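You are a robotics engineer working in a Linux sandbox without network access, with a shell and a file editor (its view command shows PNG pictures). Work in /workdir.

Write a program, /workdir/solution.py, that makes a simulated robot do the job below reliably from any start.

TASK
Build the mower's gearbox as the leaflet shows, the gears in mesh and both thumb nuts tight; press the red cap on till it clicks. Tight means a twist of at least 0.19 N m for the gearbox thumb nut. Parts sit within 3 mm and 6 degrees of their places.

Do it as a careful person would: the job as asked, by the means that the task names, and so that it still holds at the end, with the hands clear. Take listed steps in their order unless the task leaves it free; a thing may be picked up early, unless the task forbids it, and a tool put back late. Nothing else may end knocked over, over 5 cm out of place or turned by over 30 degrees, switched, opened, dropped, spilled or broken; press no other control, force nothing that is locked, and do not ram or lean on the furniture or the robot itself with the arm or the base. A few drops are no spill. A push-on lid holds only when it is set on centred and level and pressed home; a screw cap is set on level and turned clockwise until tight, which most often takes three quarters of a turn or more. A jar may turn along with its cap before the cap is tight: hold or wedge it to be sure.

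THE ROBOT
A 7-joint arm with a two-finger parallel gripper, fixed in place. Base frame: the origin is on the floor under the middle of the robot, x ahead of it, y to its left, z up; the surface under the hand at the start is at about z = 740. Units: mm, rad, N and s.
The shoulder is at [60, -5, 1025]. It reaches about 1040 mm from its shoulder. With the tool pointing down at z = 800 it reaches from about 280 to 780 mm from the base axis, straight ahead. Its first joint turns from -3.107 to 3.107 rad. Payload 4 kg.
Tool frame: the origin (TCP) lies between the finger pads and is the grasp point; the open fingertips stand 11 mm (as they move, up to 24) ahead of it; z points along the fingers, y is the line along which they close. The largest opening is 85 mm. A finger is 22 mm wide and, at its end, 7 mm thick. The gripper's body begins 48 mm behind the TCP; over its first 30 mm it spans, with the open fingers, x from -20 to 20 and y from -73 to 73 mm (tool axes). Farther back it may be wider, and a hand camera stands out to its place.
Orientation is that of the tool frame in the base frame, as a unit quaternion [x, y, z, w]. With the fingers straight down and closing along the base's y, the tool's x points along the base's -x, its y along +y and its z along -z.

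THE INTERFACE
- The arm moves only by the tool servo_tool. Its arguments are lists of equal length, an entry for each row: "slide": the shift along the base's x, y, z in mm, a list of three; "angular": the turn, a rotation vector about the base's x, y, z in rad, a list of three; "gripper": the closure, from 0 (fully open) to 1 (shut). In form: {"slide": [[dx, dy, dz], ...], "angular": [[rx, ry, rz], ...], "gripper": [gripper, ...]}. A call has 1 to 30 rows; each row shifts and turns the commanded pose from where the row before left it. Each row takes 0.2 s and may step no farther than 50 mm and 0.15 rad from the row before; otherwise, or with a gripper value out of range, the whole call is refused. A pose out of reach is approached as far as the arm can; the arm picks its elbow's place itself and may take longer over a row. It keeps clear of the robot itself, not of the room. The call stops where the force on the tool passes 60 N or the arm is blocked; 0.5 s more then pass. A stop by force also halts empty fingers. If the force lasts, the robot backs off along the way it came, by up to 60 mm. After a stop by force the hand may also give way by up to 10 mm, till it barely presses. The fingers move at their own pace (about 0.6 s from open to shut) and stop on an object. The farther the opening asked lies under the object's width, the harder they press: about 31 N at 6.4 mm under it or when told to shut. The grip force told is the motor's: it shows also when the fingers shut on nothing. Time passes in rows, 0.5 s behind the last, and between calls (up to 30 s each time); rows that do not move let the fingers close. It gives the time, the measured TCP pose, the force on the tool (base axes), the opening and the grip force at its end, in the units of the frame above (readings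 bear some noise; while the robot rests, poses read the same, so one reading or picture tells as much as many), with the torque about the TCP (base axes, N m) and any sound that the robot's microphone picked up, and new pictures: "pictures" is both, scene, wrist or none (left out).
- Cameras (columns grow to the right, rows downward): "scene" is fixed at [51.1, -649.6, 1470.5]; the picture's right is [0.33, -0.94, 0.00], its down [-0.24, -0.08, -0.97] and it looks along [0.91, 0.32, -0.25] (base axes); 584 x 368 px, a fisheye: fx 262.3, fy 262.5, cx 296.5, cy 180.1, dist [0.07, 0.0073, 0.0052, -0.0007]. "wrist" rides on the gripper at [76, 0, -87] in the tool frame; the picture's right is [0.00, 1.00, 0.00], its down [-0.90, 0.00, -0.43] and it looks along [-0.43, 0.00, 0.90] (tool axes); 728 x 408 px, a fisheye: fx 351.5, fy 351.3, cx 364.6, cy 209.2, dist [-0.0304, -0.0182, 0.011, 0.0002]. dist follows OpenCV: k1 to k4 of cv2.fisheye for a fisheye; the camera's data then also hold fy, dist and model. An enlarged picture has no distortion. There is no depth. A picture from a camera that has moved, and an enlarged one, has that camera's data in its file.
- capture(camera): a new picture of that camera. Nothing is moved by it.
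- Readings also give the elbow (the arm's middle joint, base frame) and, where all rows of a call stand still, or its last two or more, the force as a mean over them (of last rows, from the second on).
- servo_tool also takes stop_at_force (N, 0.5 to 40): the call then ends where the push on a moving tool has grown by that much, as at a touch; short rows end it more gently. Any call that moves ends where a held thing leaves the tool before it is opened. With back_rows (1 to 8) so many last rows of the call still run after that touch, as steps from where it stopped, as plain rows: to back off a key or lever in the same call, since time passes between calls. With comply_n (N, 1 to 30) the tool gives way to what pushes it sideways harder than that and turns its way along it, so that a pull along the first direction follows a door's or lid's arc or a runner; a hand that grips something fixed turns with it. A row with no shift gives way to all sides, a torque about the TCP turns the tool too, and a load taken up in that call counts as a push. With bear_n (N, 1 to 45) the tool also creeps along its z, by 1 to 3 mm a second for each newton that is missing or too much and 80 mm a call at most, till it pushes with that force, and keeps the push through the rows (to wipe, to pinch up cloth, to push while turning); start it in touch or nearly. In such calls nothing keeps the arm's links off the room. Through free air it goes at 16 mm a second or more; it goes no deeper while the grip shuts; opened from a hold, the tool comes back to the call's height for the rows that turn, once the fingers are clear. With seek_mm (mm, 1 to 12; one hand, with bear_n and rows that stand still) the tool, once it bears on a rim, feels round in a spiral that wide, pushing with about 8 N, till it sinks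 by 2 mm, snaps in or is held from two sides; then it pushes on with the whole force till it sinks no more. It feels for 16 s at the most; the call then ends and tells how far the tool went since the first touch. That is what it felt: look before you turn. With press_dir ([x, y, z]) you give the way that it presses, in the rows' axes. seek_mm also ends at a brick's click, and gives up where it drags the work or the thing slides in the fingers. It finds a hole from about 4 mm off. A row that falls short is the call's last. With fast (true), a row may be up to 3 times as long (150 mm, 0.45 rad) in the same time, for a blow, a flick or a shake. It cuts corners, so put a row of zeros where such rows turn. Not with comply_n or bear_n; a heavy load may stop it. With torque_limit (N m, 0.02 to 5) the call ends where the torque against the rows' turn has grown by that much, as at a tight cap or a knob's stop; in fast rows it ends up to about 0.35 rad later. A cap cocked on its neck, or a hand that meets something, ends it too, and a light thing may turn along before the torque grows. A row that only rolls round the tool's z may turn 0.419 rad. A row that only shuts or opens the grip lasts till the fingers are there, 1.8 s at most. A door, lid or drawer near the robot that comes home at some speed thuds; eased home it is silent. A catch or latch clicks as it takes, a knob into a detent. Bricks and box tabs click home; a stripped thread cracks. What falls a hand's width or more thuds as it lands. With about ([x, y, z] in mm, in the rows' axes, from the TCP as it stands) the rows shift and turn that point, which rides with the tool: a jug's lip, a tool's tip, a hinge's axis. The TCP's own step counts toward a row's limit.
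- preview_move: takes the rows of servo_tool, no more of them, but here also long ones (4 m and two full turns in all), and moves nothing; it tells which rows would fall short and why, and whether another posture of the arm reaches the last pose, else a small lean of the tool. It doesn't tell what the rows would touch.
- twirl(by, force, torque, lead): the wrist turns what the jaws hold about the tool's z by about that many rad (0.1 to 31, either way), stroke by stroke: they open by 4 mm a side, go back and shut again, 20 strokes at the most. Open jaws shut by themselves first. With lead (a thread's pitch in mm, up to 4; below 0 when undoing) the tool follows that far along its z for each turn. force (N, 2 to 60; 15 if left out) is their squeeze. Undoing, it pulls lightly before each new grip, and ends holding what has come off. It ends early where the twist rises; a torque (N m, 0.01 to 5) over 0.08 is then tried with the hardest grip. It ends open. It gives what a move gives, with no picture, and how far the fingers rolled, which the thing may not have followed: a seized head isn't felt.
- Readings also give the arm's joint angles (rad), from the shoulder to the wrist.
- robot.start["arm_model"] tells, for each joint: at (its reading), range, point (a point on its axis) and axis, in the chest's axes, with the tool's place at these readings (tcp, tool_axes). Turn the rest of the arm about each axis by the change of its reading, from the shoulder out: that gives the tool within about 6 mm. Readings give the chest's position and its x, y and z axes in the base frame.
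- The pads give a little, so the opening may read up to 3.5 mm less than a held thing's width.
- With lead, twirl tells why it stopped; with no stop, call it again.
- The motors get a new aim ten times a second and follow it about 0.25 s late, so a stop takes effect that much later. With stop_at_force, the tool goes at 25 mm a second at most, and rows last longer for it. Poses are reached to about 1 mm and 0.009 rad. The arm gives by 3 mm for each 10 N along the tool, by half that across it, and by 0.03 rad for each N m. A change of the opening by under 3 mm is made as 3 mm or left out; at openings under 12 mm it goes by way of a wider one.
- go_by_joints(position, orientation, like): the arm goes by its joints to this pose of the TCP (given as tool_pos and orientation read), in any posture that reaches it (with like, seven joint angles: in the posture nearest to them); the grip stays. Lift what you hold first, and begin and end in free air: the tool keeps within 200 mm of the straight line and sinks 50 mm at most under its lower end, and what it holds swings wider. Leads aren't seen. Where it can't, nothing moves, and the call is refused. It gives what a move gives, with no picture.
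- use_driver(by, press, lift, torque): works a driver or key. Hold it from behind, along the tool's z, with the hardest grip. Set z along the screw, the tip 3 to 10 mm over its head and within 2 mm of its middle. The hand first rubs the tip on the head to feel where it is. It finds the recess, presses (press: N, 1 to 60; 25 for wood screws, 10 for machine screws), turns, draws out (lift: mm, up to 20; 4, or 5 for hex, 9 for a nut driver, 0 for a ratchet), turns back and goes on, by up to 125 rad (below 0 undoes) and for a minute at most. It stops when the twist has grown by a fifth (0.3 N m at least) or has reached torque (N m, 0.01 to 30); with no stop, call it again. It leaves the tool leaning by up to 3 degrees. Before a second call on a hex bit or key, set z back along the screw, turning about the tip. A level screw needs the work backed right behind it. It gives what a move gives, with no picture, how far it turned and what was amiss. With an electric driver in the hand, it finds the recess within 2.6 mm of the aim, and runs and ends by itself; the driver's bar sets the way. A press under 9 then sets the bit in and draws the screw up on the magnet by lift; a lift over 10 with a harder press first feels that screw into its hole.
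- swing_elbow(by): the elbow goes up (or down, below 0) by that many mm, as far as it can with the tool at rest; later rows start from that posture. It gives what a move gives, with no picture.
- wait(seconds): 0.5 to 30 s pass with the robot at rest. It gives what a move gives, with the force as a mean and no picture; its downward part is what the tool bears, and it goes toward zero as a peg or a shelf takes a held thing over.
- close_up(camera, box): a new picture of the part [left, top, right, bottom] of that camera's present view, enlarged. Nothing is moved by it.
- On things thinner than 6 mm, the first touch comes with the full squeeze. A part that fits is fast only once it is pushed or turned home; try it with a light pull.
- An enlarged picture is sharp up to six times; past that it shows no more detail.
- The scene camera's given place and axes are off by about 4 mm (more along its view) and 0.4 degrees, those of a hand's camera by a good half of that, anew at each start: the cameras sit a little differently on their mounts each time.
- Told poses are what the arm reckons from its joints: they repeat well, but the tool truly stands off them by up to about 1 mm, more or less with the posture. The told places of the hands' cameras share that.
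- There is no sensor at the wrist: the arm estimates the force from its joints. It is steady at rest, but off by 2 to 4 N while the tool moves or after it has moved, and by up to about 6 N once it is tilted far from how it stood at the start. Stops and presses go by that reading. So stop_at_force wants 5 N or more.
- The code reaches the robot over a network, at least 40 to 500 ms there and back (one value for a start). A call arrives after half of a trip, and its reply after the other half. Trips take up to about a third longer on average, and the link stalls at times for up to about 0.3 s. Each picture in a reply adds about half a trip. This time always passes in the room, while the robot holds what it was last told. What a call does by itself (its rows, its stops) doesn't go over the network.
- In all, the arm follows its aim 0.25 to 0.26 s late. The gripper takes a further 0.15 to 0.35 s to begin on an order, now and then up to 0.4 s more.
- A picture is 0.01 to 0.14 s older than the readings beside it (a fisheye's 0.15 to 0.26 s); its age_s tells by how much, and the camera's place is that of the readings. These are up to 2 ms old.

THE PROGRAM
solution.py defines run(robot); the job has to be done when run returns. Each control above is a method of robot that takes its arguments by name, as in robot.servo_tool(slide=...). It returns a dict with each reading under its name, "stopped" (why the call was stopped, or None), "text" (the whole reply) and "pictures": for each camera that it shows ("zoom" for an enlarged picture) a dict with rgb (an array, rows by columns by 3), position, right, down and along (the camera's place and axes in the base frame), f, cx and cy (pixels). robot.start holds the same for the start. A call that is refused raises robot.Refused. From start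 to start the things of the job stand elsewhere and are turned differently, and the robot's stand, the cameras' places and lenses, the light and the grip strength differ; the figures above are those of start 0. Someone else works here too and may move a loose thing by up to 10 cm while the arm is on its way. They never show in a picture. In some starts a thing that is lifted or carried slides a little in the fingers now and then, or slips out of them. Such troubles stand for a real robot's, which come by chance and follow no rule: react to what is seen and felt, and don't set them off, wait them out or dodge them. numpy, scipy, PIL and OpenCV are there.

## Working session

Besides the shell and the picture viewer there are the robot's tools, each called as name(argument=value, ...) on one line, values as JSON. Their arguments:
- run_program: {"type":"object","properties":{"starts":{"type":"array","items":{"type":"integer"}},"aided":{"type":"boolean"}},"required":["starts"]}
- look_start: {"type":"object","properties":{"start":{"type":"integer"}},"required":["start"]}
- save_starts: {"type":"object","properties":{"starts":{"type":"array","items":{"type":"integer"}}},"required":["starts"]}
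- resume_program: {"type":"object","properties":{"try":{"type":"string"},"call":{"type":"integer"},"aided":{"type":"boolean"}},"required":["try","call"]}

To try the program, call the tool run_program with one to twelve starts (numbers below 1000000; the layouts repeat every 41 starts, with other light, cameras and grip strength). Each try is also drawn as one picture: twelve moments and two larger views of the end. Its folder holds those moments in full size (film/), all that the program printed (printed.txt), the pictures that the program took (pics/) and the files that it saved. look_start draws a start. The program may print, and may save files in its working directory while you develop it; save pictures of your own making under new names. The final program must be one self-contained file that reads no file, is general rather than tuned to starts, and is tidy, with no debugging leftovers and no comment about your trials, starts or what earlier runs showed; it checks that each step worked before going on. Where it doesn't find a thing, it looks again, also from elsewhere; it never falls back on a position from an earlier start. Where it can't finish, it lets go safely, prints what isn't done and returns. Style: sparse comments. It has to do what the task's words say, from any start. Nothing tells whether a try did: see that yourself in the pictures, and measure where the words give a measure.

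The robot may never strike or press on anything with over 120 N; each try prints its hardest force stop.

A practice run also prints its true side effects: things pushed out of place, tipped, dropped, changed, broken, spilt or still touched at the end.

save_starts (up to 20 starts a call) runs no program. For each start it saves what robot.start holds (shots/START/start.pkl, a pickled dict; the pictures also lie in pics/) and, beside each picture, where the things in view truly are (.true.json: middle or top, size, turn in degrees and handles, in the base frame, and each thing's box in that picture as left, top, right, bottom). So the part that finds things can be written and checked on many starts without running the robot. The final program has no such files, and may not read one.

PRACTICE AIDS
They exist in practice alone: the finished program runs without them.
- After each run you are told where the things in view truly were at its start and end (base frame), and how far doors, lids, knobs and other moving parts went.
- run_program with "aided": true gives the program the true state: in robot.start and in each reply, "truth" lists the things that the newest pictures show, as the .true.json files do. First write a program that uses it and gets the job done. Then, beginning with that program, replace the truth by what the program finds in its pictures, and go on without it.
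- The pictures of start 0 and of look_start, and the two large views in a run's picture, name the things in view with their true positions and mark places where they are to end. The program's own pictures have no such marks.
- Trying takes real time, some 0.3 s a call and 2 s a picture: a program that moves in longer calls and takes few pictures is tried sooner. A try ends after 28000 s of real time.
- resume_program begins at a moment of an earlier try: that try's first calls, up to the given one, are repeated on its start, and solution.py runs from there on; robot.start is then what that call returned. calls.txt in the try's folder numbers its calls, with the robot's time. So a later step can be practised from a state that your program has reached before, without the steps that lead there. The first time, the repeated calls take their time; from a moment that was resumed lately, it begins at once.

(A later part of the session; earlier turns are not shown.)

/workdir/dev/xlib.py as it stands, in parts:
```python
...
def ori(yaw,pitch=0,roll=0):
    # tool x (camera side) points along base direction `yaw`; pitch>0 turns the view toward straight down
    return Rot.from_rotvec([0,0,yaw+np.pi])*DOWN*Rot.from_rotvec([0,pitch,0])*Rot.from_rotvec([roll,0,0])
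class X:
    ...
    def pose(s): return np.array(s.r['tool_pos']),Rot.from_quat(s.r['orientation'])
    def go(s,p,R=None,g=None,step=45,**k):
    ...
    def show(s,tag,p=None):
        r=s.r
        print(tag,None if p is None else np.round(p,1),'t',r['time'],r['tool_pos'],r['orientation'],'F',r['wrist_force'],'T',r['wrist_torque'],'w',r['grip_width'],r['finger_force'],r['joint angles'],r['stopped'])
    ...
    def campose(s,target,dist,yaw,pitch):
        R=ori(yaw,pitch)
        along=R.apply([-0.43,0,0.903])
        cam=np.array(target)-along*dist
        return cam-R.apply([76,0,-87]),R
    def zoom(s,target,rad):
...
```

```bash
cd /workdir; head -c 2500 runs/006_start24/printed.txt; ls runs/006_start24/pics; cat > dev/mont.py <<'E'
import sys,cv2,numpy as np
out=sys.argv[1]; n=int(sys.argv[2]); sz=int(sys.argv[3]); fs=sys.argv[4:]
ims=[]
for f in fs:
    im=cv2.imread(f); h,w=im.shape[:2]; k=sz/max(h,w)
    im=cv2.resize(im,(int(w*k),int(h*k)),interpolation=cv2.INTER_AREA if k<1 else cv2.INTER_CUBIC)
    cv2.putText(im,f.split('/')[-1][:-4],(5,18),0,0.55,(0,0,255),2)
    ims.append(im)
H=max(i.shape[0] for i in ims); W=max(i.shape[1] for i in ims)
ims=[cv2.copyMakeBorder(i,0,H-i.shape[0],0,W-i.shape[1],0) for i in ims]
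while len(ims)%n: ims.append(ims[0]*0)
cv2.imwrite(out,np.vstack([np.hstack(ims[i:i+n]) for i in range(0,len(ims),n)]))
E
python3 dev/mont.py dev/a.png 2 728 $(ls runs/006_start24/pics/*zoom.png | tail -3) $(ls runs/006_start24/pics/*wrist.png | tail -1)
```

```text
go [ 480 -170 1100] t 2.7 [483.8, -137.2, 1088.4] [0.545, 0.839, -0.002, 0.002] F [1.6, 1.2, 0.7] T [-0.21, 0.23, 0.02] w 85.1 0.1 [0.415, 0.974, 2.019, 1.367, -1.0, 2.049, -3.058] None
go [ 483.8 -137.2 1100. ] t 3.5 [482.2, -138.4, 1088.6] [0.548, 0.836, 0.003, 0.004] F [2.0, 0.9, 1.4] T [-0.22, 0.37, 0.0] w 85.1 0.1 [0.414, 0.969, 2.019, 1.375, -1.002, 2.046, -3.058] None
go [ 470.  -147.3 1009.9] t 4.3 [481.5, -138.6, 1085.4] [0.552, 0.834, 0.003, 0.004] F [-0.2, 0.0, 2.7] T [-0.04, 0.03, 0.03] w 85.1 0.1 [0.415, 0.974, 2.019, 1.388, -1.002, 2.04, -3.06] None
zoom [181, 0, 501, 302] 1.76 times; it has an f, cx and cy of its own
go [ 470.  -284.   903.1] t 6.3 [471.6, -236.2, 962.7] [0.655, 0.753, 0.048, -0.047] F [1.2, 1.0, 0.9] T [-0.23, 0.29, -0.01] w 85.1 0.0 [0.086, 1.206, 1.902, 1.477, -1.216, 2.049, -3.058] None
zoom [249, 129, 456, 336] 3.23 times; it has an f, cx and cy of its own
go [470.  -64.  903.1] t 7.3 [470.1, -212.9, 954.8] [0.661, 0.747, 0.053, -0.049] F [0.3, 0.1, 0.5] T [-0.15, 0.16, -0.03] w 85.1 0.1 [0.141, 1.213, 1.908, 1.545, -1.208, 2.04, -3.067] None
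zoom [278, 0, 493, 99] 2.78 times; it has an f, cx and cy of its own
go [ 470.1 -212.9 1100. ] t 8.3 [468.2, -212.7, 954.4] [0.661, 0.747, 0.053, -0.048] F [1.3, 0.2, 1.0] T [-0.17, 0.25, 0.04] w 85.1 0.1 [0.138, 1.223, 1.922, 1.55, -1.213, 2.051, -3.058] None
go [ 492.7 -169.8 1009.9] t 9.1 [468.2, -212.7, 954.5] [0.665, 0.744, 0.052, -0.044] F [1.4, 0.0, 1.7] T [-0.16, 0.25, 0.04] w 85.1 0.1 [0.145, 1.223, 1.927, 1.559, -1.215, 2.046, -3.063] None
zoom [127, 0, 610, 370] 1.00 times; it has an f, cx and cy of its own
go [ 466.  -280.   903.1] t 10.2 [467.2, -213.1, 954.4] [0.666, 0.742, 0.055, -0.043] F [0.6, 0.8, 1.9] T [-0.3, 0.12, 0.09] w 85.1 0.1 [0.141, 1.22, 1.925, 1.566, -1.215, 2.044, -3.06] None
zoom [252, 161, 456, 366] 3.18 times; it has an f, cx and cy of its own
go [466.  -60.  903.1] t 11.2 [465.9, -213.0, 954.1] [0.669, 0.74, 0.055, -0.044] F [0.4, -0.7, 0.0] T [-0.04, 0.13, 0.04] w 85.1 0.0 [0.143, 1.222, 1.927, 1.571, -1.213, 2.044, -3.063] None
zoom [277, 0, 493, 98] 2.77 times; it has an f, cx and cy of its own
go [ 465.9 -213.  1100. ] t 16.4 [466.3, -212.4, 1099.4] [0.709, -0.705, -0.002, 0.001] F [0.3, -0.9, 0.9] T [0.05, 0.14, -0.02] w 85.1 0.1 [0.192, 0.517, 1.192, 1.279, -0.475, 1.649, -0.654] None
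go [ 470.  -192.7 1009.9] t 17.8 [469.3, -193.5, 1010.0] [-0.703, 0.704, -0.07, -0.07] F [-0.2, -1.0, 0.7] T [0.17, -0.02, 0.0] w 85.1 0.1 [0.489, 0.555, 1.279,000_scene.json
000_scene.png
000_wrist.json
000_wrist.png
004_wrist.json
004_wrist.png
005_zoom.json
005_zoom.png
008_zoom.json
008_zoom.png
010_zoom.json
010_zoom.png
013_wrist.json
013_wrist.png
014_zoom.json
014_zoom.png
016_zoom.json
016_zoom.png
018_zoom.json
018_zoom.png
023_wrist.json
023_wrist.png
024_zoom.json
024_zoom.png
026_zoom.json
026_zoom.png
029_zoom.json
029_zoom.png
```

View /workdir/dev/a.png

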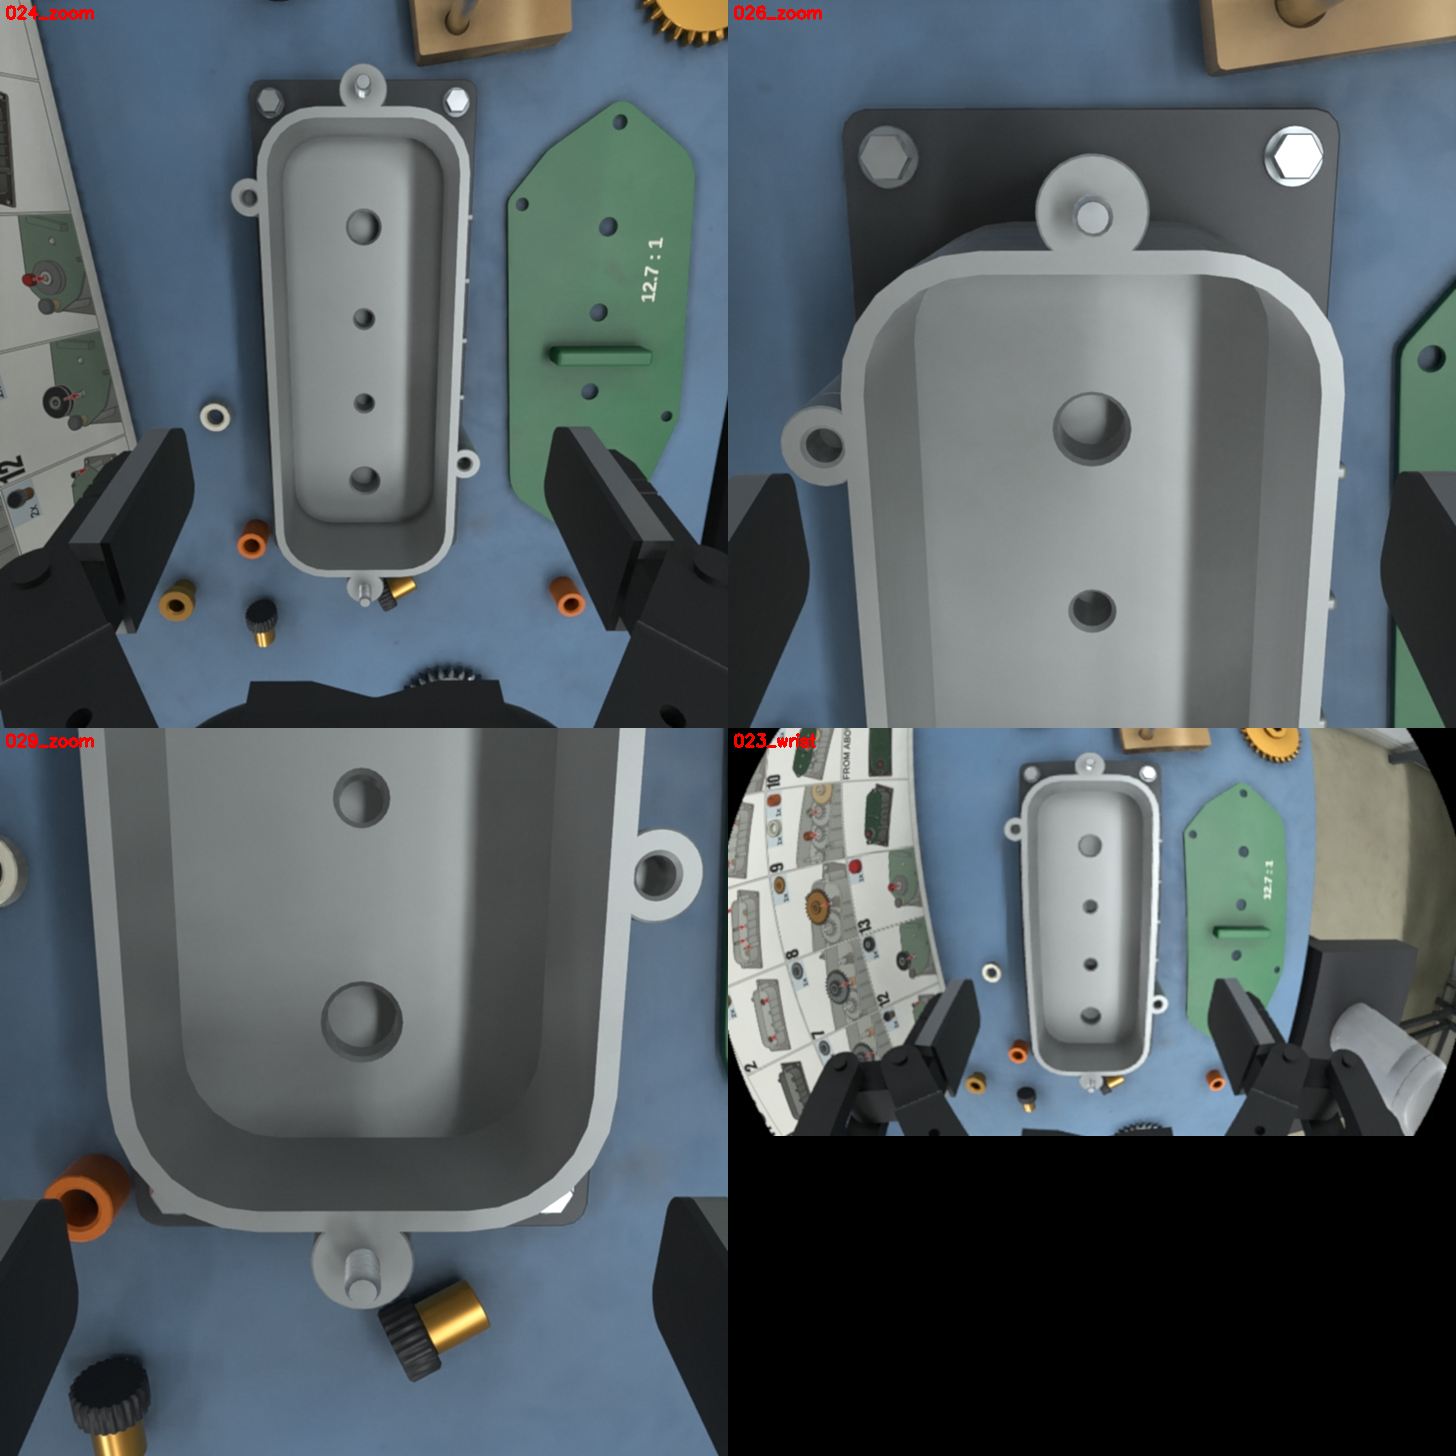

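```bash
cd /workdir; cat >> dev/xlib.py <<'E'
def wrap(a): return (a+np.pi)%(2*np.pi)-np.pi
def azi(p): return np.arctan2(p[1],p[0]-60)
def split(R):
    z=R.apply([0,0,1]); ax=np.cross([0,0,-1],z); s=np.linalg.norm(ax)
    w=ax/max(s,1e-9)*np.arctan2(s,-z[2])
    x=(Rot.from_rotvec(-w)*R).apply([1,0,0])
    return w,np.arctan2(x[1],x[0])
def travel(s,p,R,g=None,**k):
    p0,R0=s.pose(); p=np.array(p,float)
    if g is not None: s.g=g
    w0,y0=split(R0); w1,y1=split(R)
    j=s.r['joint angles']
    est=j[6]; r0=est+wrap(y0-azi(p0)-est)
    r1=wrap(y1-azi(p))
    y0=r0+azi(p0); y1=r1+azi(p)
    n=int(max(np.linalg.norm(p-p0)/45,(abs(y1-y0)+np.linalg.norm(w1-w0))/0.14))+1
    P=[p0+(p-p0)*t for t in np.linspace(0,1,n+1)]
    Q=[Rot.from_rotvec(w0+(w1-w0)*t)*ori(y0+(y1-y0)*t) for t in np.linspace(0,1,n+1)]
    sl=[(b-a).tolist() for a,b in zip(P,P[1:])]; an=[(b*a.inv()).as_rotvec().tolist() for a,b in zip(Q,Q[1:])]
    for i in range(0,n,30):
        s.r=s.robot.servo_tool(slide=sl[i:i+30],angular=an[i:i+30],gripper=[s.g]*len(sl[i:i+30]),**k)
    s.show('tr',p)
X.travel=travel
def hop(s,p,R,z=960):
    p0,R0=s.pose()
    if p0[2]<z-5: s.go([p0[0],p0[1],z])
    s.travel([p[0],p[1],max(z,p[2])],R)
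    s.go(p,R)
X.hop=hop
def tag(s,name,r):
    pic=r['pictures'].get('zoom') or r['pictures'].get('wrist')
    pickle.dump(dict(pic=pic,pos=s.r['tool_pos'],quat=s.r['orientation'],q=s.r['joint angles'],w=s.r['grip_width'],truth=r.get('truth')),open(f'{name}.pkl','wb'))
X.tag=tag
E
cat > dev/e2.py <<'E'
def run(robot):
    x=X(robot)
    x.travel([480,-170,1080],ori(-np.pi/2))
    r=robot.swing_elbow(by=200); x.r=r; x.show('elbow')
    items=dict(bush=([420,303,751],22),short=([357,280,744],18),dgear=([396,168,752],52),long=([303,45,751],20),nut=([555,71,752],24),
        bgear=([256,-406,749],52),out=([273,-488,780],48),dowel=([306,-525,754],20),inp=([507,-486,794],62),pulley=([523,-417,749],35),plain=([413,-369,795],45))
    for name,(T,rad) in items.items():
        a=azi(T)
        yaw=a+np.pi/2 if T[1]>0 else a-np.pi/2
        for k,(pitch,dist) in enumerate([(0.44,230 if T[1]<0 else 190),(-0.55,260)]):
            p,R=x.campose(T,dist,yaw,pitch)
            x.hop(p,R,z=900)
            x.tag(f'{name}{k}',x.zoom(T,rad))
E
cat dev/xlib.py dev/e2.py > solution.py
```

```text
(no output)
```

run_program(starts=[24], aided=true)

```text
start 24: the program ran to its end; ended at 114 s after 87 calls; force stops 0; side effects: none; picture: runs/007_start24/film.png
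truly, at the start (base frame, mm): bronze bushing middle [420.0, 303.0, 751.0], turned 139.0 degrees; plain shaft middle [413.0, -369.0, 788.0], turned -82.0 degrees; dowel pin middle [214.0, -501.0, 754.0], turned 158.0 degrees; bronze bushing middle [622.0, 45.0, 751.0], turned -2.0 degrees; plain shaft middle [419.0, -412.0, 788.0], turned -82.0 degrees; dowel pin middle [306.0, -525.0, 754.0], turned -80.0 degrees; short spacer middle [582.0, -112.0, 744.0], turned -121.0 degrees; double gear middle [598.0, 239.0, 752.0], turned 60.0 degrees; long spacer middle [558.0, -10.0, 751.0], turned -57.0 degrees; long spacer middle [303.0, 45.0, 751.0], turned -163.0 degrees; double gear middle [396.0, 168.0, 752.0], turned -22.0 degrees; short spacer middle [357.0, 280.0, 744.0], turned -130.0 degrees; input shaft middle [507.0, -486.0, 794.0], turned 85.0 degrees; output shaft middle [273.0, -488.0, 780.0], turned -48.0 degrees; bronze gear middle [256.0, -406.0, 749.0], turned -3.0 degrees; gearbox cover middle [300.0, -170.0, 752.0], turned -90.0 degrees
truly, at the end (base frame, mm): bronze bushing middle [420.0, 303.0, 751.0], turned 139.0 degrees; plain shaft middle [413.0, -369.0, 788.0], turned -82.0 degrees; dowel pin middle [214.0, -501.0, 754.0], turned 158.0 degrees; bronze bushing middle [622.0, 45.0, 751.0], turned -2.0 degrees; plain shaft middle [419.0, -412.0, 788.0], turned -82.0 degrees; dowel pin middle [306.0, -525.0, 754.0], turned -80.0 degrees; short spacer middle [582.0, -112.0, 744.0], turned -121.0 degrees; double gear middle [598.0, 239.0, 752.0], turned 60.0 degrees; long spacer middle [558.0, -10.0, 751.0], turned -57.0 degrees; long spacer middle [303.0, 45.0, 751.0], turned -163.0 degrees; double gear middle [396.0, 168.0, 752.0], turned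 -22.0 degrees; short spacer middle [357.0, 280.0, 744.0], turned -130.0 degrees; input shaft middle [507.0, -486.0, 794.0], turned 85.0 degrees; output shaft middle [273.0, -488.0, 780.0], turned -48.0 degrees; bronze gear middle [256.0, -406.0, 749.0], turned -3.0 degrees; gearbox cover middle [300.0, -170.0, 752.0], turned -90.0 degrees
.5 [427.8, -559.3, 900.1] [-0.349, 0.896, 0.102, 0.255] F [0.9, 0.0, 3.8] T [-0.23, 0.35, -0.1] w 85.1 0.0 [-1.176, 1.262, 0.33, 0.279, -0.829, 1.84, -1.215] None
zoom [280, 125, 448, 293] 4.15 times; it has an f, cx and cy of its own
tr [ 543.5 -394.2  900. ] t 100.2 [543.7, -394.2, 901.0] [-0.396, 0.892, -0.092, -0.201] F [-0.8, -0.7, -0.4] T [0.05, -0.17, -0.05] w 85.1 0.1 [-0.182, 1.033, 0.819, 0.93, -0.237, 1.384, -1.571] None
go [ 543.5 -394.2  867.9] t 101.2 [543.7, -394.2, 866.7] [-0.396, 0.892, -0.087, -0.201] F [-0.1, 1.3, 1.6] T [-0.24, -0.18, -0.03] w 85.1 0.0 [-0.183, 1.072, 0.803, 0.963, -0.251, 1.326, -1.581] None
zoom [310, 155, 417, 263] 6.62 times; it has an f, cx and cy of its own
go [ 543.7 -394.2  900. ] t 103.0 [543.5, -393.6, 899.6] [-0.396, 0.892, -0.087, -0.201] F [-0.1, 1.5, 1.4] T [-0.08, -0.1, 0.05] w 85.1 0.1 [-0.188, 1.035, 0.812, 0.922, -0.237, 1.391, -1.571] None
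tr [ 450.9 -497.1  900. ] t 105.3 [451.2, -497.1, 900.3] [-0.392, 0.879, 0.11, 0.249] F [0.9, -0.8, 1.6] T [-0.03, 0.35, 0.01] w 85.1 0.0 [-1.038, 1.08, 0.356, 0.705, -0.789, 1.681, -1.018] None
go [ 450.9 -497.1  856.3] t 106.1 [451.0, -498.0, 858.2] [-0.393, 0.878, 0.108, 0.25] F [-1.5, -0.9, 2.1] T [-0.17, 0.05, -0.24] w 85.1 0.0 [-1.035, 1.119, 0.347, 0.757, -0.791, 1.606, -0.965] None
zoom [319, 160, 413, 254] 7.64 times; it has an f, cx and cy of its own
go [ 451. -498.  900.] t 107.3 [450.8, -497.6, 898.7] [-0.392, 0.879, 0.108, 0.249] F [0.6, -1.0, 2.8] T [-0.1, 0.3, -0.01] w 85.1 0.0 [-1.04, 1.08, 0.349, 0.705, -0.782, 1.676, -1.018] None
tr [ 435.2 -347.8  913.9] t 109.5 [434.7, -348.6, 913.7] [-0.359, 0.907, -0.082, -0.202] F [-0.4, 0.7, -0.1] T [-0.12, -0.14, -0.02] w 85.1 0.0 [-0.035, 0.801, 0.866, 1.442, -0.155, 1.154, -1.59] None
go [ 435.2 -347.8  913.9] t 111.1 [435.2, -346.9, 913.5] [-0.364, 0.906, -0.077, -0.203] F [-1.3, -0.8, 0.5] T [0.11, -0.3, -0.04] w 85.1 0.0 [-0.038, 0.801, 0.86, 1.435, -0.154, 1.162, -1.581] None
zoom [293, 138, 431, 276] 5.12 times; it has an f, cx and cy of its own
tr [ 335.1 -443.5  902.3] t 113.5 [336.1, -443.8, 902.5] [-0.36, 0.892, 0.1, 0.253] F [-0.7, -0.4, 1.7] T [-0.11, 0.05, -0.18] w 85.1 0.0 [-1.073, 0.822, 0.431, 1.288, -0.754, 1.497, -0.726] None
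go [ 335.1 -443.5  902.3] t 114.3 [333.8, -443.5, 902.5] [-0.358, 0.893, 0.099, 0.253] F [0.6, -0.3, 2.5] T [-0.2, 0.23, -0.08] w 85.1 0.1 [-1.075, 0.82, 0.433, 1.292, -0.752, 1.496, -0.724] None
zoom [303, 148, 424, 270] 5.83 times; it has an f, cx and cy of its own
```

```bash
cd /workdir; ls runs/007_start24 runs/007_start24/*/ | head -80; grep -v zoom runs/007_start24/printed.txt | head -30 | cut -c1-230; python3 dev/mont.py dev/a.png 4 480 $(ls runs/007_start24/pics/*zoom.png | head -12);python3 dev/mont.py dev/b.png 4 480 $(ls runs/007_start24/pics/*zoom.png | tail -10)
```

```text
runs/007_start24:
bgear0.pkl
bgear1.pkl
bush0.pkl
bush1.pkl
calls.txt
dgear0.pkl
dgear1.pkl
dowel0.pkl
dowel1.pkl
film
film.png
inp0.pkl
inp1.pkl
long0.pkl
long1.pkl
nut0.pkl
nut1.pkl
out0.pkl
out1.pkl
pics
plain0.pkl
plain1.pkl
printed.txt
pulley0.pkl
pulley1.pkl
short0.pkl
short1.pkl
solution.py

runs/007_start24/film/:
00_0s.png
01_16s.png
02_21s.png
03_32s.png
04_45s.png
05_57s.png
06_64s.png
07_75s.png
08_87s.png
09_98s.png
10_103s.png
11_114s.png

runs/007_start24/pics/:
000_scene.json
000_scene.png
000_wrist.json
000_wrist.png
007_zoom.json
007_zoom.png
012_zoom.json
012_zoom.png
017_zoom.json
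017_zoom.png
021_zoom.json
021_zoom.png
026_zoom.json
026_zoom.png
031_zoom.json
031_zoom.png
036_zoom.json
036_zoom.png
041_zoom.json
041_zoom.png
046_zoom.json
046_zoom.png
050_zoom.json
050_zoom.png
057_zoom.json
057_zoom.png
062_zoom.json
062_zoom.png
066_zoom.json
066_zoom.png
070_zoom.json
070_zoom.png
075_zoom.json
075_zoom.png
080_zoom.json
tr [ 480. -170. 1080.] t 3.0 [479.6, -170.2, 1079.0] [0.709, -0.705, -0.001, -0.001] F [0.5, 0.5, 1.2] T [-0.12, 0.07, -0.03] w 85.1 0.1 [-0.175, 0.342, 0.319, 1.346, -0.108, 1.471, -1.079] None
elbow None t 3.9 [479.9, -170.1, 1079.4] [0.708, -0.706, 0.0, -0.001] F [1.1, 1.4, 1.8] T [-0.24, 0.19, -0.01] w 85.1 0.1 [-0.173, 0.342, 0.319, 1.344, -0.106, 1.471, -1.084] None
tr [439.9 279.4 900. ] t 11.3 [438.8, 279.5, 899.7] [0.413, 0.884, 0.091, -0.2] F [-0.5, 0.6, 0.8] T [-0.13, -0.12, 0.06] w 85.1 0.0 [-0.061, 0.749, -0.724, 1.566, 0.035, 1.051, 1.714] None
go [439.9 279.4 829.9] t 12.3 [440.7, 279.5, 830.1] [0.413, 0.884, 0.095, -0.199] F [0.4, 0.5, 1.8] T [-0.26, 0.03, 0.06] w 85.1 0.1 [-0.044, 0.859, -0.684, 1.632, 0.086, 0.885, 1.738] None
go [440.7 279.5 900. ] t 13.5 [440.6, 279.6, 900.4] [0.413, 0.884, 0.095, -0.196] F [-0.3, 0.5, 0.5] T [-0.09, -0.07, -0.02] w 85.1 0.1 [-0.068, 0.747, -0.733, 1.574, 0.042, 1.037, 1.712] None
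tr [350.6 385.4 900. ] t 15.8 [351.2, 384.5, 899.7] [0.407, 0.873, -0.117, 0.244] F [2.3, 1.3, 0.6] T [-0.05, 0.28, -0.1] w 85.1 0.0 [1.051, 0.756, -0.288, 1.415, 0.648, 1.395, 0.724] None
go [350.6 385.4 858.3] t 16.8 [350.1, 385.5, 858.3] [0.404, 0.873, -0.115, 0.248] F [1.1, -0.5, 1.2] T [0.06, 0.17, -0.21] w 85.1 0.1 [1.065, 0.813, -0.274, 1.459, 0.677, 1.311, 0.663] None
go [350.1 385.5 900. ] t 17.9 [350.6, 385.4, 900.3] [0.405, 0.873, -0.114, 0.247] F [0.4, -0.5, 0.2] T [0.11, 0.04, -0.01] w 85.1 0.1 [1.056, 0.754, -0.286, 1.421, 0.654, 1.391, 0.716] None
tr [378.2 257.5 900. ] t 20.3 [377.2, 257.9, 899.8] [0.387, 0.897, 0.085, -0.198] F [-1.2, -0.7, 0.7] T [0.0, -0.05, -0.04] w 85.1 0.0 [-0.117, 0.646, -0.759, 1.778, 0.002, 0.956, 1.773] None
go [378.2 257.5 822.9] t 21.4 [378.1, 257.6, 822.5] [0.387, 0.895, 0.088, -0.203] F [-0.2, 0.8, 1.3] T [-0.24, 0.0, 0.08] w 85.1 0.1 [-0.079, 0.791, -0.698, 1.845, 0.07, 0.768, 1.789] None
go [378.1 257.6 900. ] t 22.8 [378.2, 258.0, 900.7] [0.387, 0.896, 0.088, -0.201] F [0.1, -1.2, 1.2] T [0.06, -0.11, -0.09] w 85.1 0.1 [-0.131, 0.653, -0.775, 1.775, 0.007, 0.96, 1.77] None
tr [283.1 358.4 900. ] t 25.0 [283.8, 357.9, 899.4] [0.38, 0.884, -0.108, 0.248] F [0.4, -1.7, 0.8] T [0.31, 0.11, -0.09] w 85.1 0.1 [1.11, 0.663, -0.356, 1.627, 0.653, 1.337, 0.588] None
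go [283.1 358.4 851.3] t 26.0 [282.5, 358.6, 850.8] [0.38, 0.884, -0.109, 0.249] F [0.1, 1.1, 2.1] T [-0.04, 0.11, -0.1] w 85.1 0.1 [1.126, 0.744, -0.337, 1.667, 0.691, 1.241, 0.518] None
go [282.5 358.6 900. ] t 27.2 [282.2, 358.6, 900.8] [0.383, 0.884, -0.108, 0.247] F [-0.1, 0.1, -0.1] T [0.0, -0.01, -0.06] w 85.1 0.0 [1.11, 0.661, -0.36, 1.625, 0.651, 1.34, 0.586] None
tr [409.8 140.4 900. ] t 30.0 [411.0, 140.3, 900.3] [0.514, 0.83, 0.117, -0.183] F [-0.1, 0.5, 1.5] T [-0.24, 0.02, -0.02] w 85.1 0.1 [-0.387, 0.545, -0.627, 1.881, -0.143, 0.927, 1.941] None
go [409.8 140.4 830.9] t 31.2 [409.1, 140.6, 830.1] [0.514, 0.83, 0.112, -0.186] F [0.2, 0.8, 1.6] T [-0.33, 0.0, 0.0] w 85.1 0.1 [-0.342, 0.688, -0.579, 1.946, -0.089, 0.742, 1.95] None
go [409.1 140.6 900. ] t 32.4 [409.1, 140.6, 900.7] [0.515, 0.83, 0.112, -0.184] F [0.6, 0.0, 1.0] T [-0.07, 0.09, -0.07] w 85.1 0.1 [-0.387, 0.546, -0.634, 1.88, -0.131, 0.932, 1.922] None
tr [347.8 264.4 900. ] t 34.6 [348.6, 265.1, 900.1] [0.505, 0.821, -0.14, 0.228] F [0.6, -0.5, 0.7] T [0.1, 0.0, -0.02] w 85.1 0.1 [1.009, 0.581, -0.105, 1.731, 0.517, 1.227, 0.656] None
go [347.8 264.4 859.3] t 35.4 [346.8, 263.5, 857.9] [0.507, 0.818, -0.145, 0.231] F [1.5, 0.4, 1.3] T [0.13, 0.2, 0.02] w 85.1 0.0 [1.023, 0.66, -0.094, 1.766, 0.543, 1.143, 0.588] None
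go [346.8 263.5 900. ] t 36.6 [347.5, 264.0, 901.4] [0.507, 0.818, -0.144, 0.23] F [0.4, 0.9, -0.5] T [-0.04, 0.04, -0.17] w 85.1 0.1 [1.009, 0.583, -0.112, 1.728, 0.52, 1.239, 0.646] None
tr [308.6  14.7 900. ] t 39.5 [307.9, 14.3, 899.1] [0.624, 0.751, 0.143, -0.164] F [1.2, -0.7, 0.3] T [-0.01, 0.23, 0.04] w 85.1 0.1 [-0.726, 0.283, -0.382, 2.241, -0.36, 0.892, 2.363] None
go [308.6  14.7 829.9] t 40.6 [308.5, 15.1, 829.2] [0.624, 0.75, 0.136, -0.171] F [0.3, -0.6, 2.1] T [-0.11, 0.14, 0.01] w 85.1 0.1 [-0.684, 0.492, -0.374, 2.309, -0.349, 0.63, 2.395] None
go [308.5  15.1 900. ] t 41.8 [308.5, 15.1, 901.0] [0.624, 0.75, 0.136, -0.169] F [0.8, 0.1, 0.6] T [-0.09, 0.18, -0.04] w 85.1 0.0 [-0.716, 0.284, -0.389, 2.225, -0.342, 0.908, 2.33] None
tr [283.4 151.  900. ] t 44.6 [284.1, 151.7, 900.0] [0.617, 0.739, -0.173, 0.208] F [0.1, -0.1, -0.6] T [-0.06, -0.02, 0.0] w 85.1 0.1 [0.84, 0.429, -0.22, 2.046, 0.471, 1.168, 0.394] None
go [283.4 151.  858.3] t 45.4 [282.8, 150.1, 857.8] [0.613, 0.742, -0.175, 0.208] F [0.7, -0.5, 1.6] T [0.26, 0.14, -0.01] w 85.1 0.1 [0.857, 0.524, -0.206, 2.093, 0.518, 1.051, 0.323] None
go [282.8 150.1 900. ] t 46.4 [283.1, 150.7, 900.1] [0.613, 0.743, -0.172, 0.207] F [0.5, 0.2, 1.0] T [0.03, -0.01, -0.01] w 85.1 0.0 [0.833, 0.424, -0.23, 2.051, 0.473, 1.164, 0.4] None
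tr [559.4  40.4 900. ] t 49.5 [559.2, 41.8, 899.9] [0.641, 0.737, 0.14, -0.163] F [0.7, 0.4, 1.3] T [-0.14, 0.15, -0.08] w 85.1 0.0 [-0.492, 0.754, -0.572, 1.464, -0.051, 1.093, 1.773] None
go [559.4  40.4 830.9] t 51.3 [559.5, 38.1, 831.3] [0.64, 0.737, 0.141, -0.165] F [1.3, 0.6, 2.3] T [-0.27, 0.22, -0.01] w 85.1 0.0 [-0.492, 0.86, -0.552, 1.52, -0.021, 0.948, 1.812] None
go [559.5  38.1 900. ] t 52.6 [560.1, 38.3, 900.3] [0.64, 0.737, 0.142, -0.165] F [0.3, 0.8, 1.1] T [-0.25, 0.12, -0.13] w 85.1 0.0 [-0.504, 0.761, -0.581, 1.456, -0.047, 1.101, 1.777] None
tr [539.7 177.7 900. ] t 55.0 [538.9, 178.0, 899.9] [0.629, 0.729, -0.177, 0.203] F [1.0, -0.9, 0.0] T [0.24, -0.09, -0.09] w 85.1 0.0 [0.553, 0.789, -0.15, 1.318, 0.581, 1.386, 0.833] None
```

View /workdir/dev/a.png

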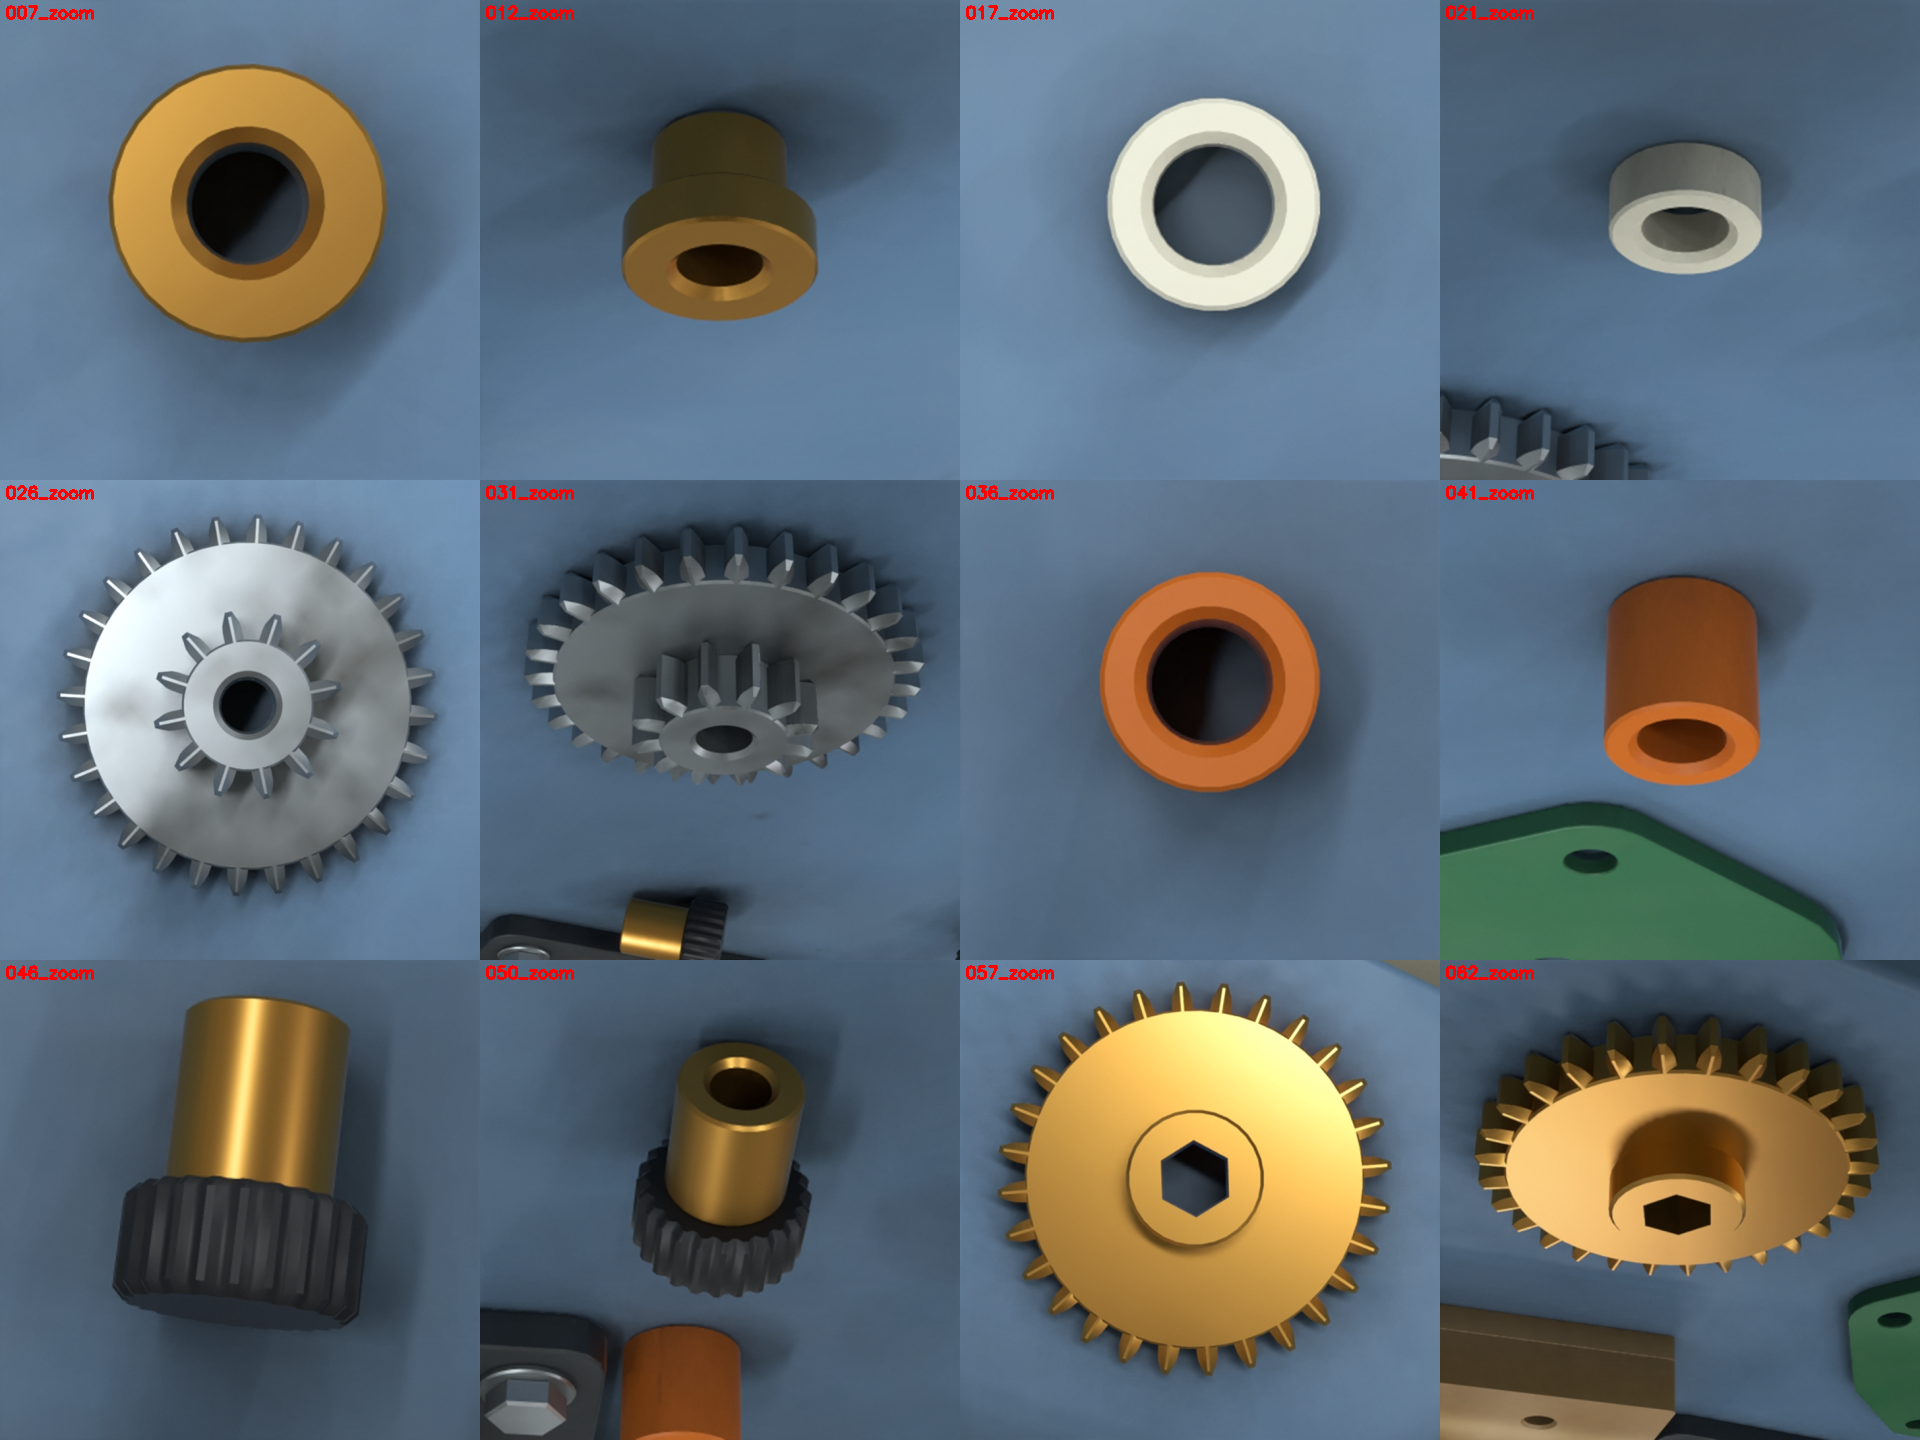

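View /workdir/dev/b.png

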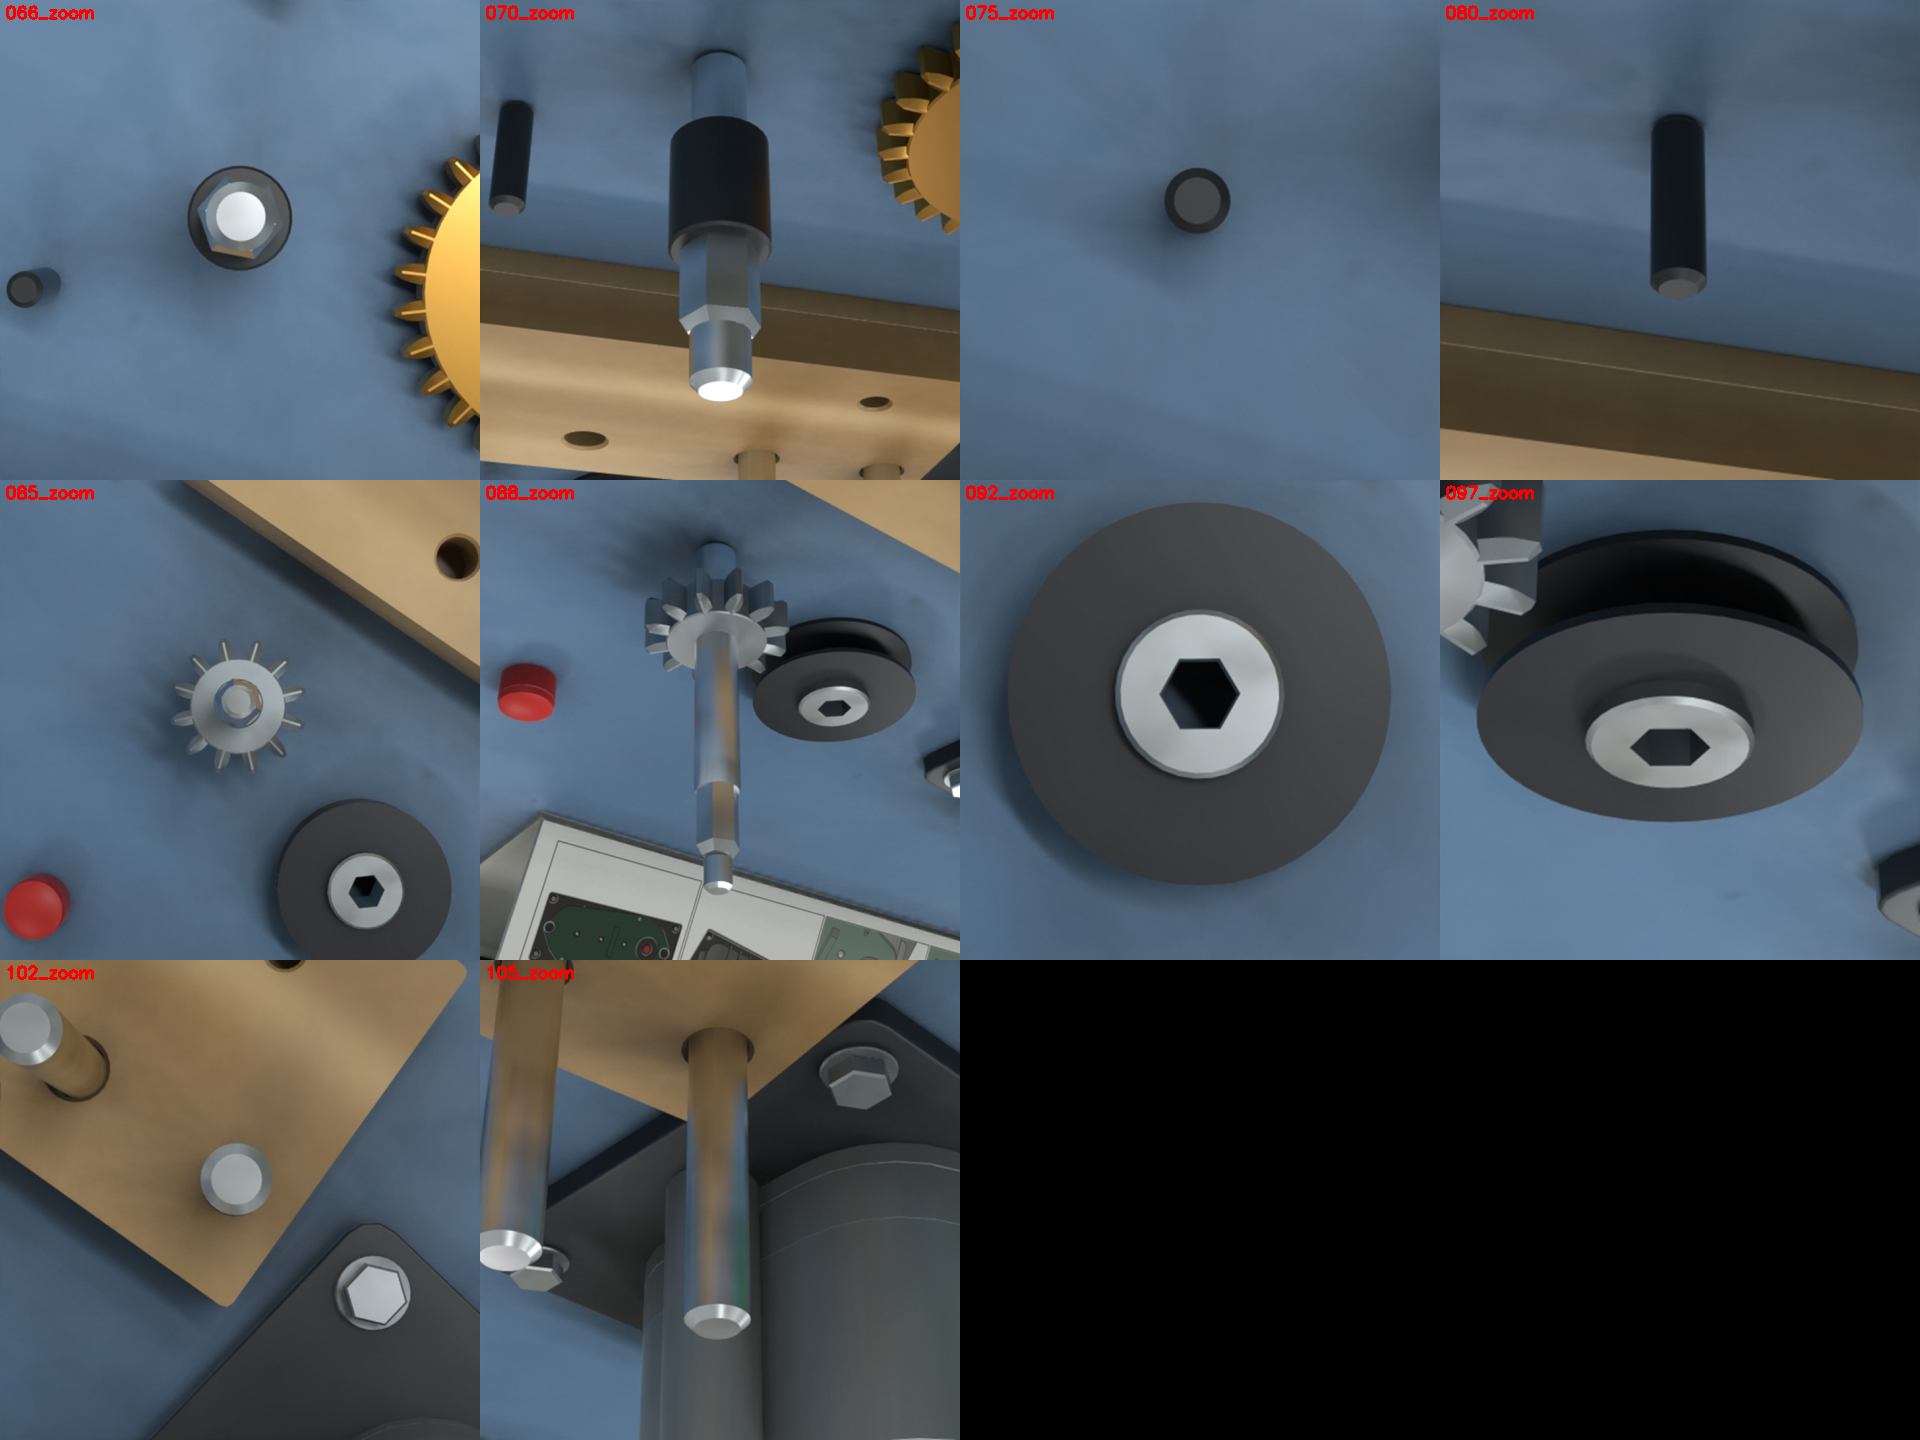

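```bash
cd /workdir; cat > dev/e3.py <<'E'
def run(robot):
    x=X(robot)
    x.travel([450,50,950],ori(-np.pi/2))
    def st(d,w=(0,0,0),n=1,g=0,tail=0):
        x.r=robot.servo_tool(slide=[list(d)]*n+[[0,0,0]]*tail,angular=[list(w)]*n+[[0,0,0]]*tail,gripper=[g]*(n+tail)); x.show(f'st {d} {w} {n}')
    st((0,0,0));st((0,0,0),n=5)
    x.r=robot.wait(seconds=2); x.show('wait')
    for i in range(8): st((0.3,0,0))
    for i in range(8): st((-0.3,0,0))
    for i in range(6): st((0,0.5,0))
    for i in range(6): st((0,-0.5,0))
    for i in range(4): st((0,0,-5),tail=0)
    for i in range(4): st((0,0,-1),n=5)
    for i in range(4): st((0,0,0),(0,0,0.01))
    for i in range(4): st((0,0,0),(0.003,0,0))
    for i in range(4): st((0,0,20),n=1)
    x.travel([400,50,1000],ori(0))
    r=robot.capture(camera='scene')
    print(robot.start['pictures']['scene']['position'])
    for g in (0,0.25,0.5,0.75,1):
        st((0,0,0),g=g)
        x.tag(f'g{g}',robot.close_up(camera='wrist',box=[200,150,530,408]))
E
cat dev/xlib.py dev/e3.py > solution.py
```

```text
(no output)
```

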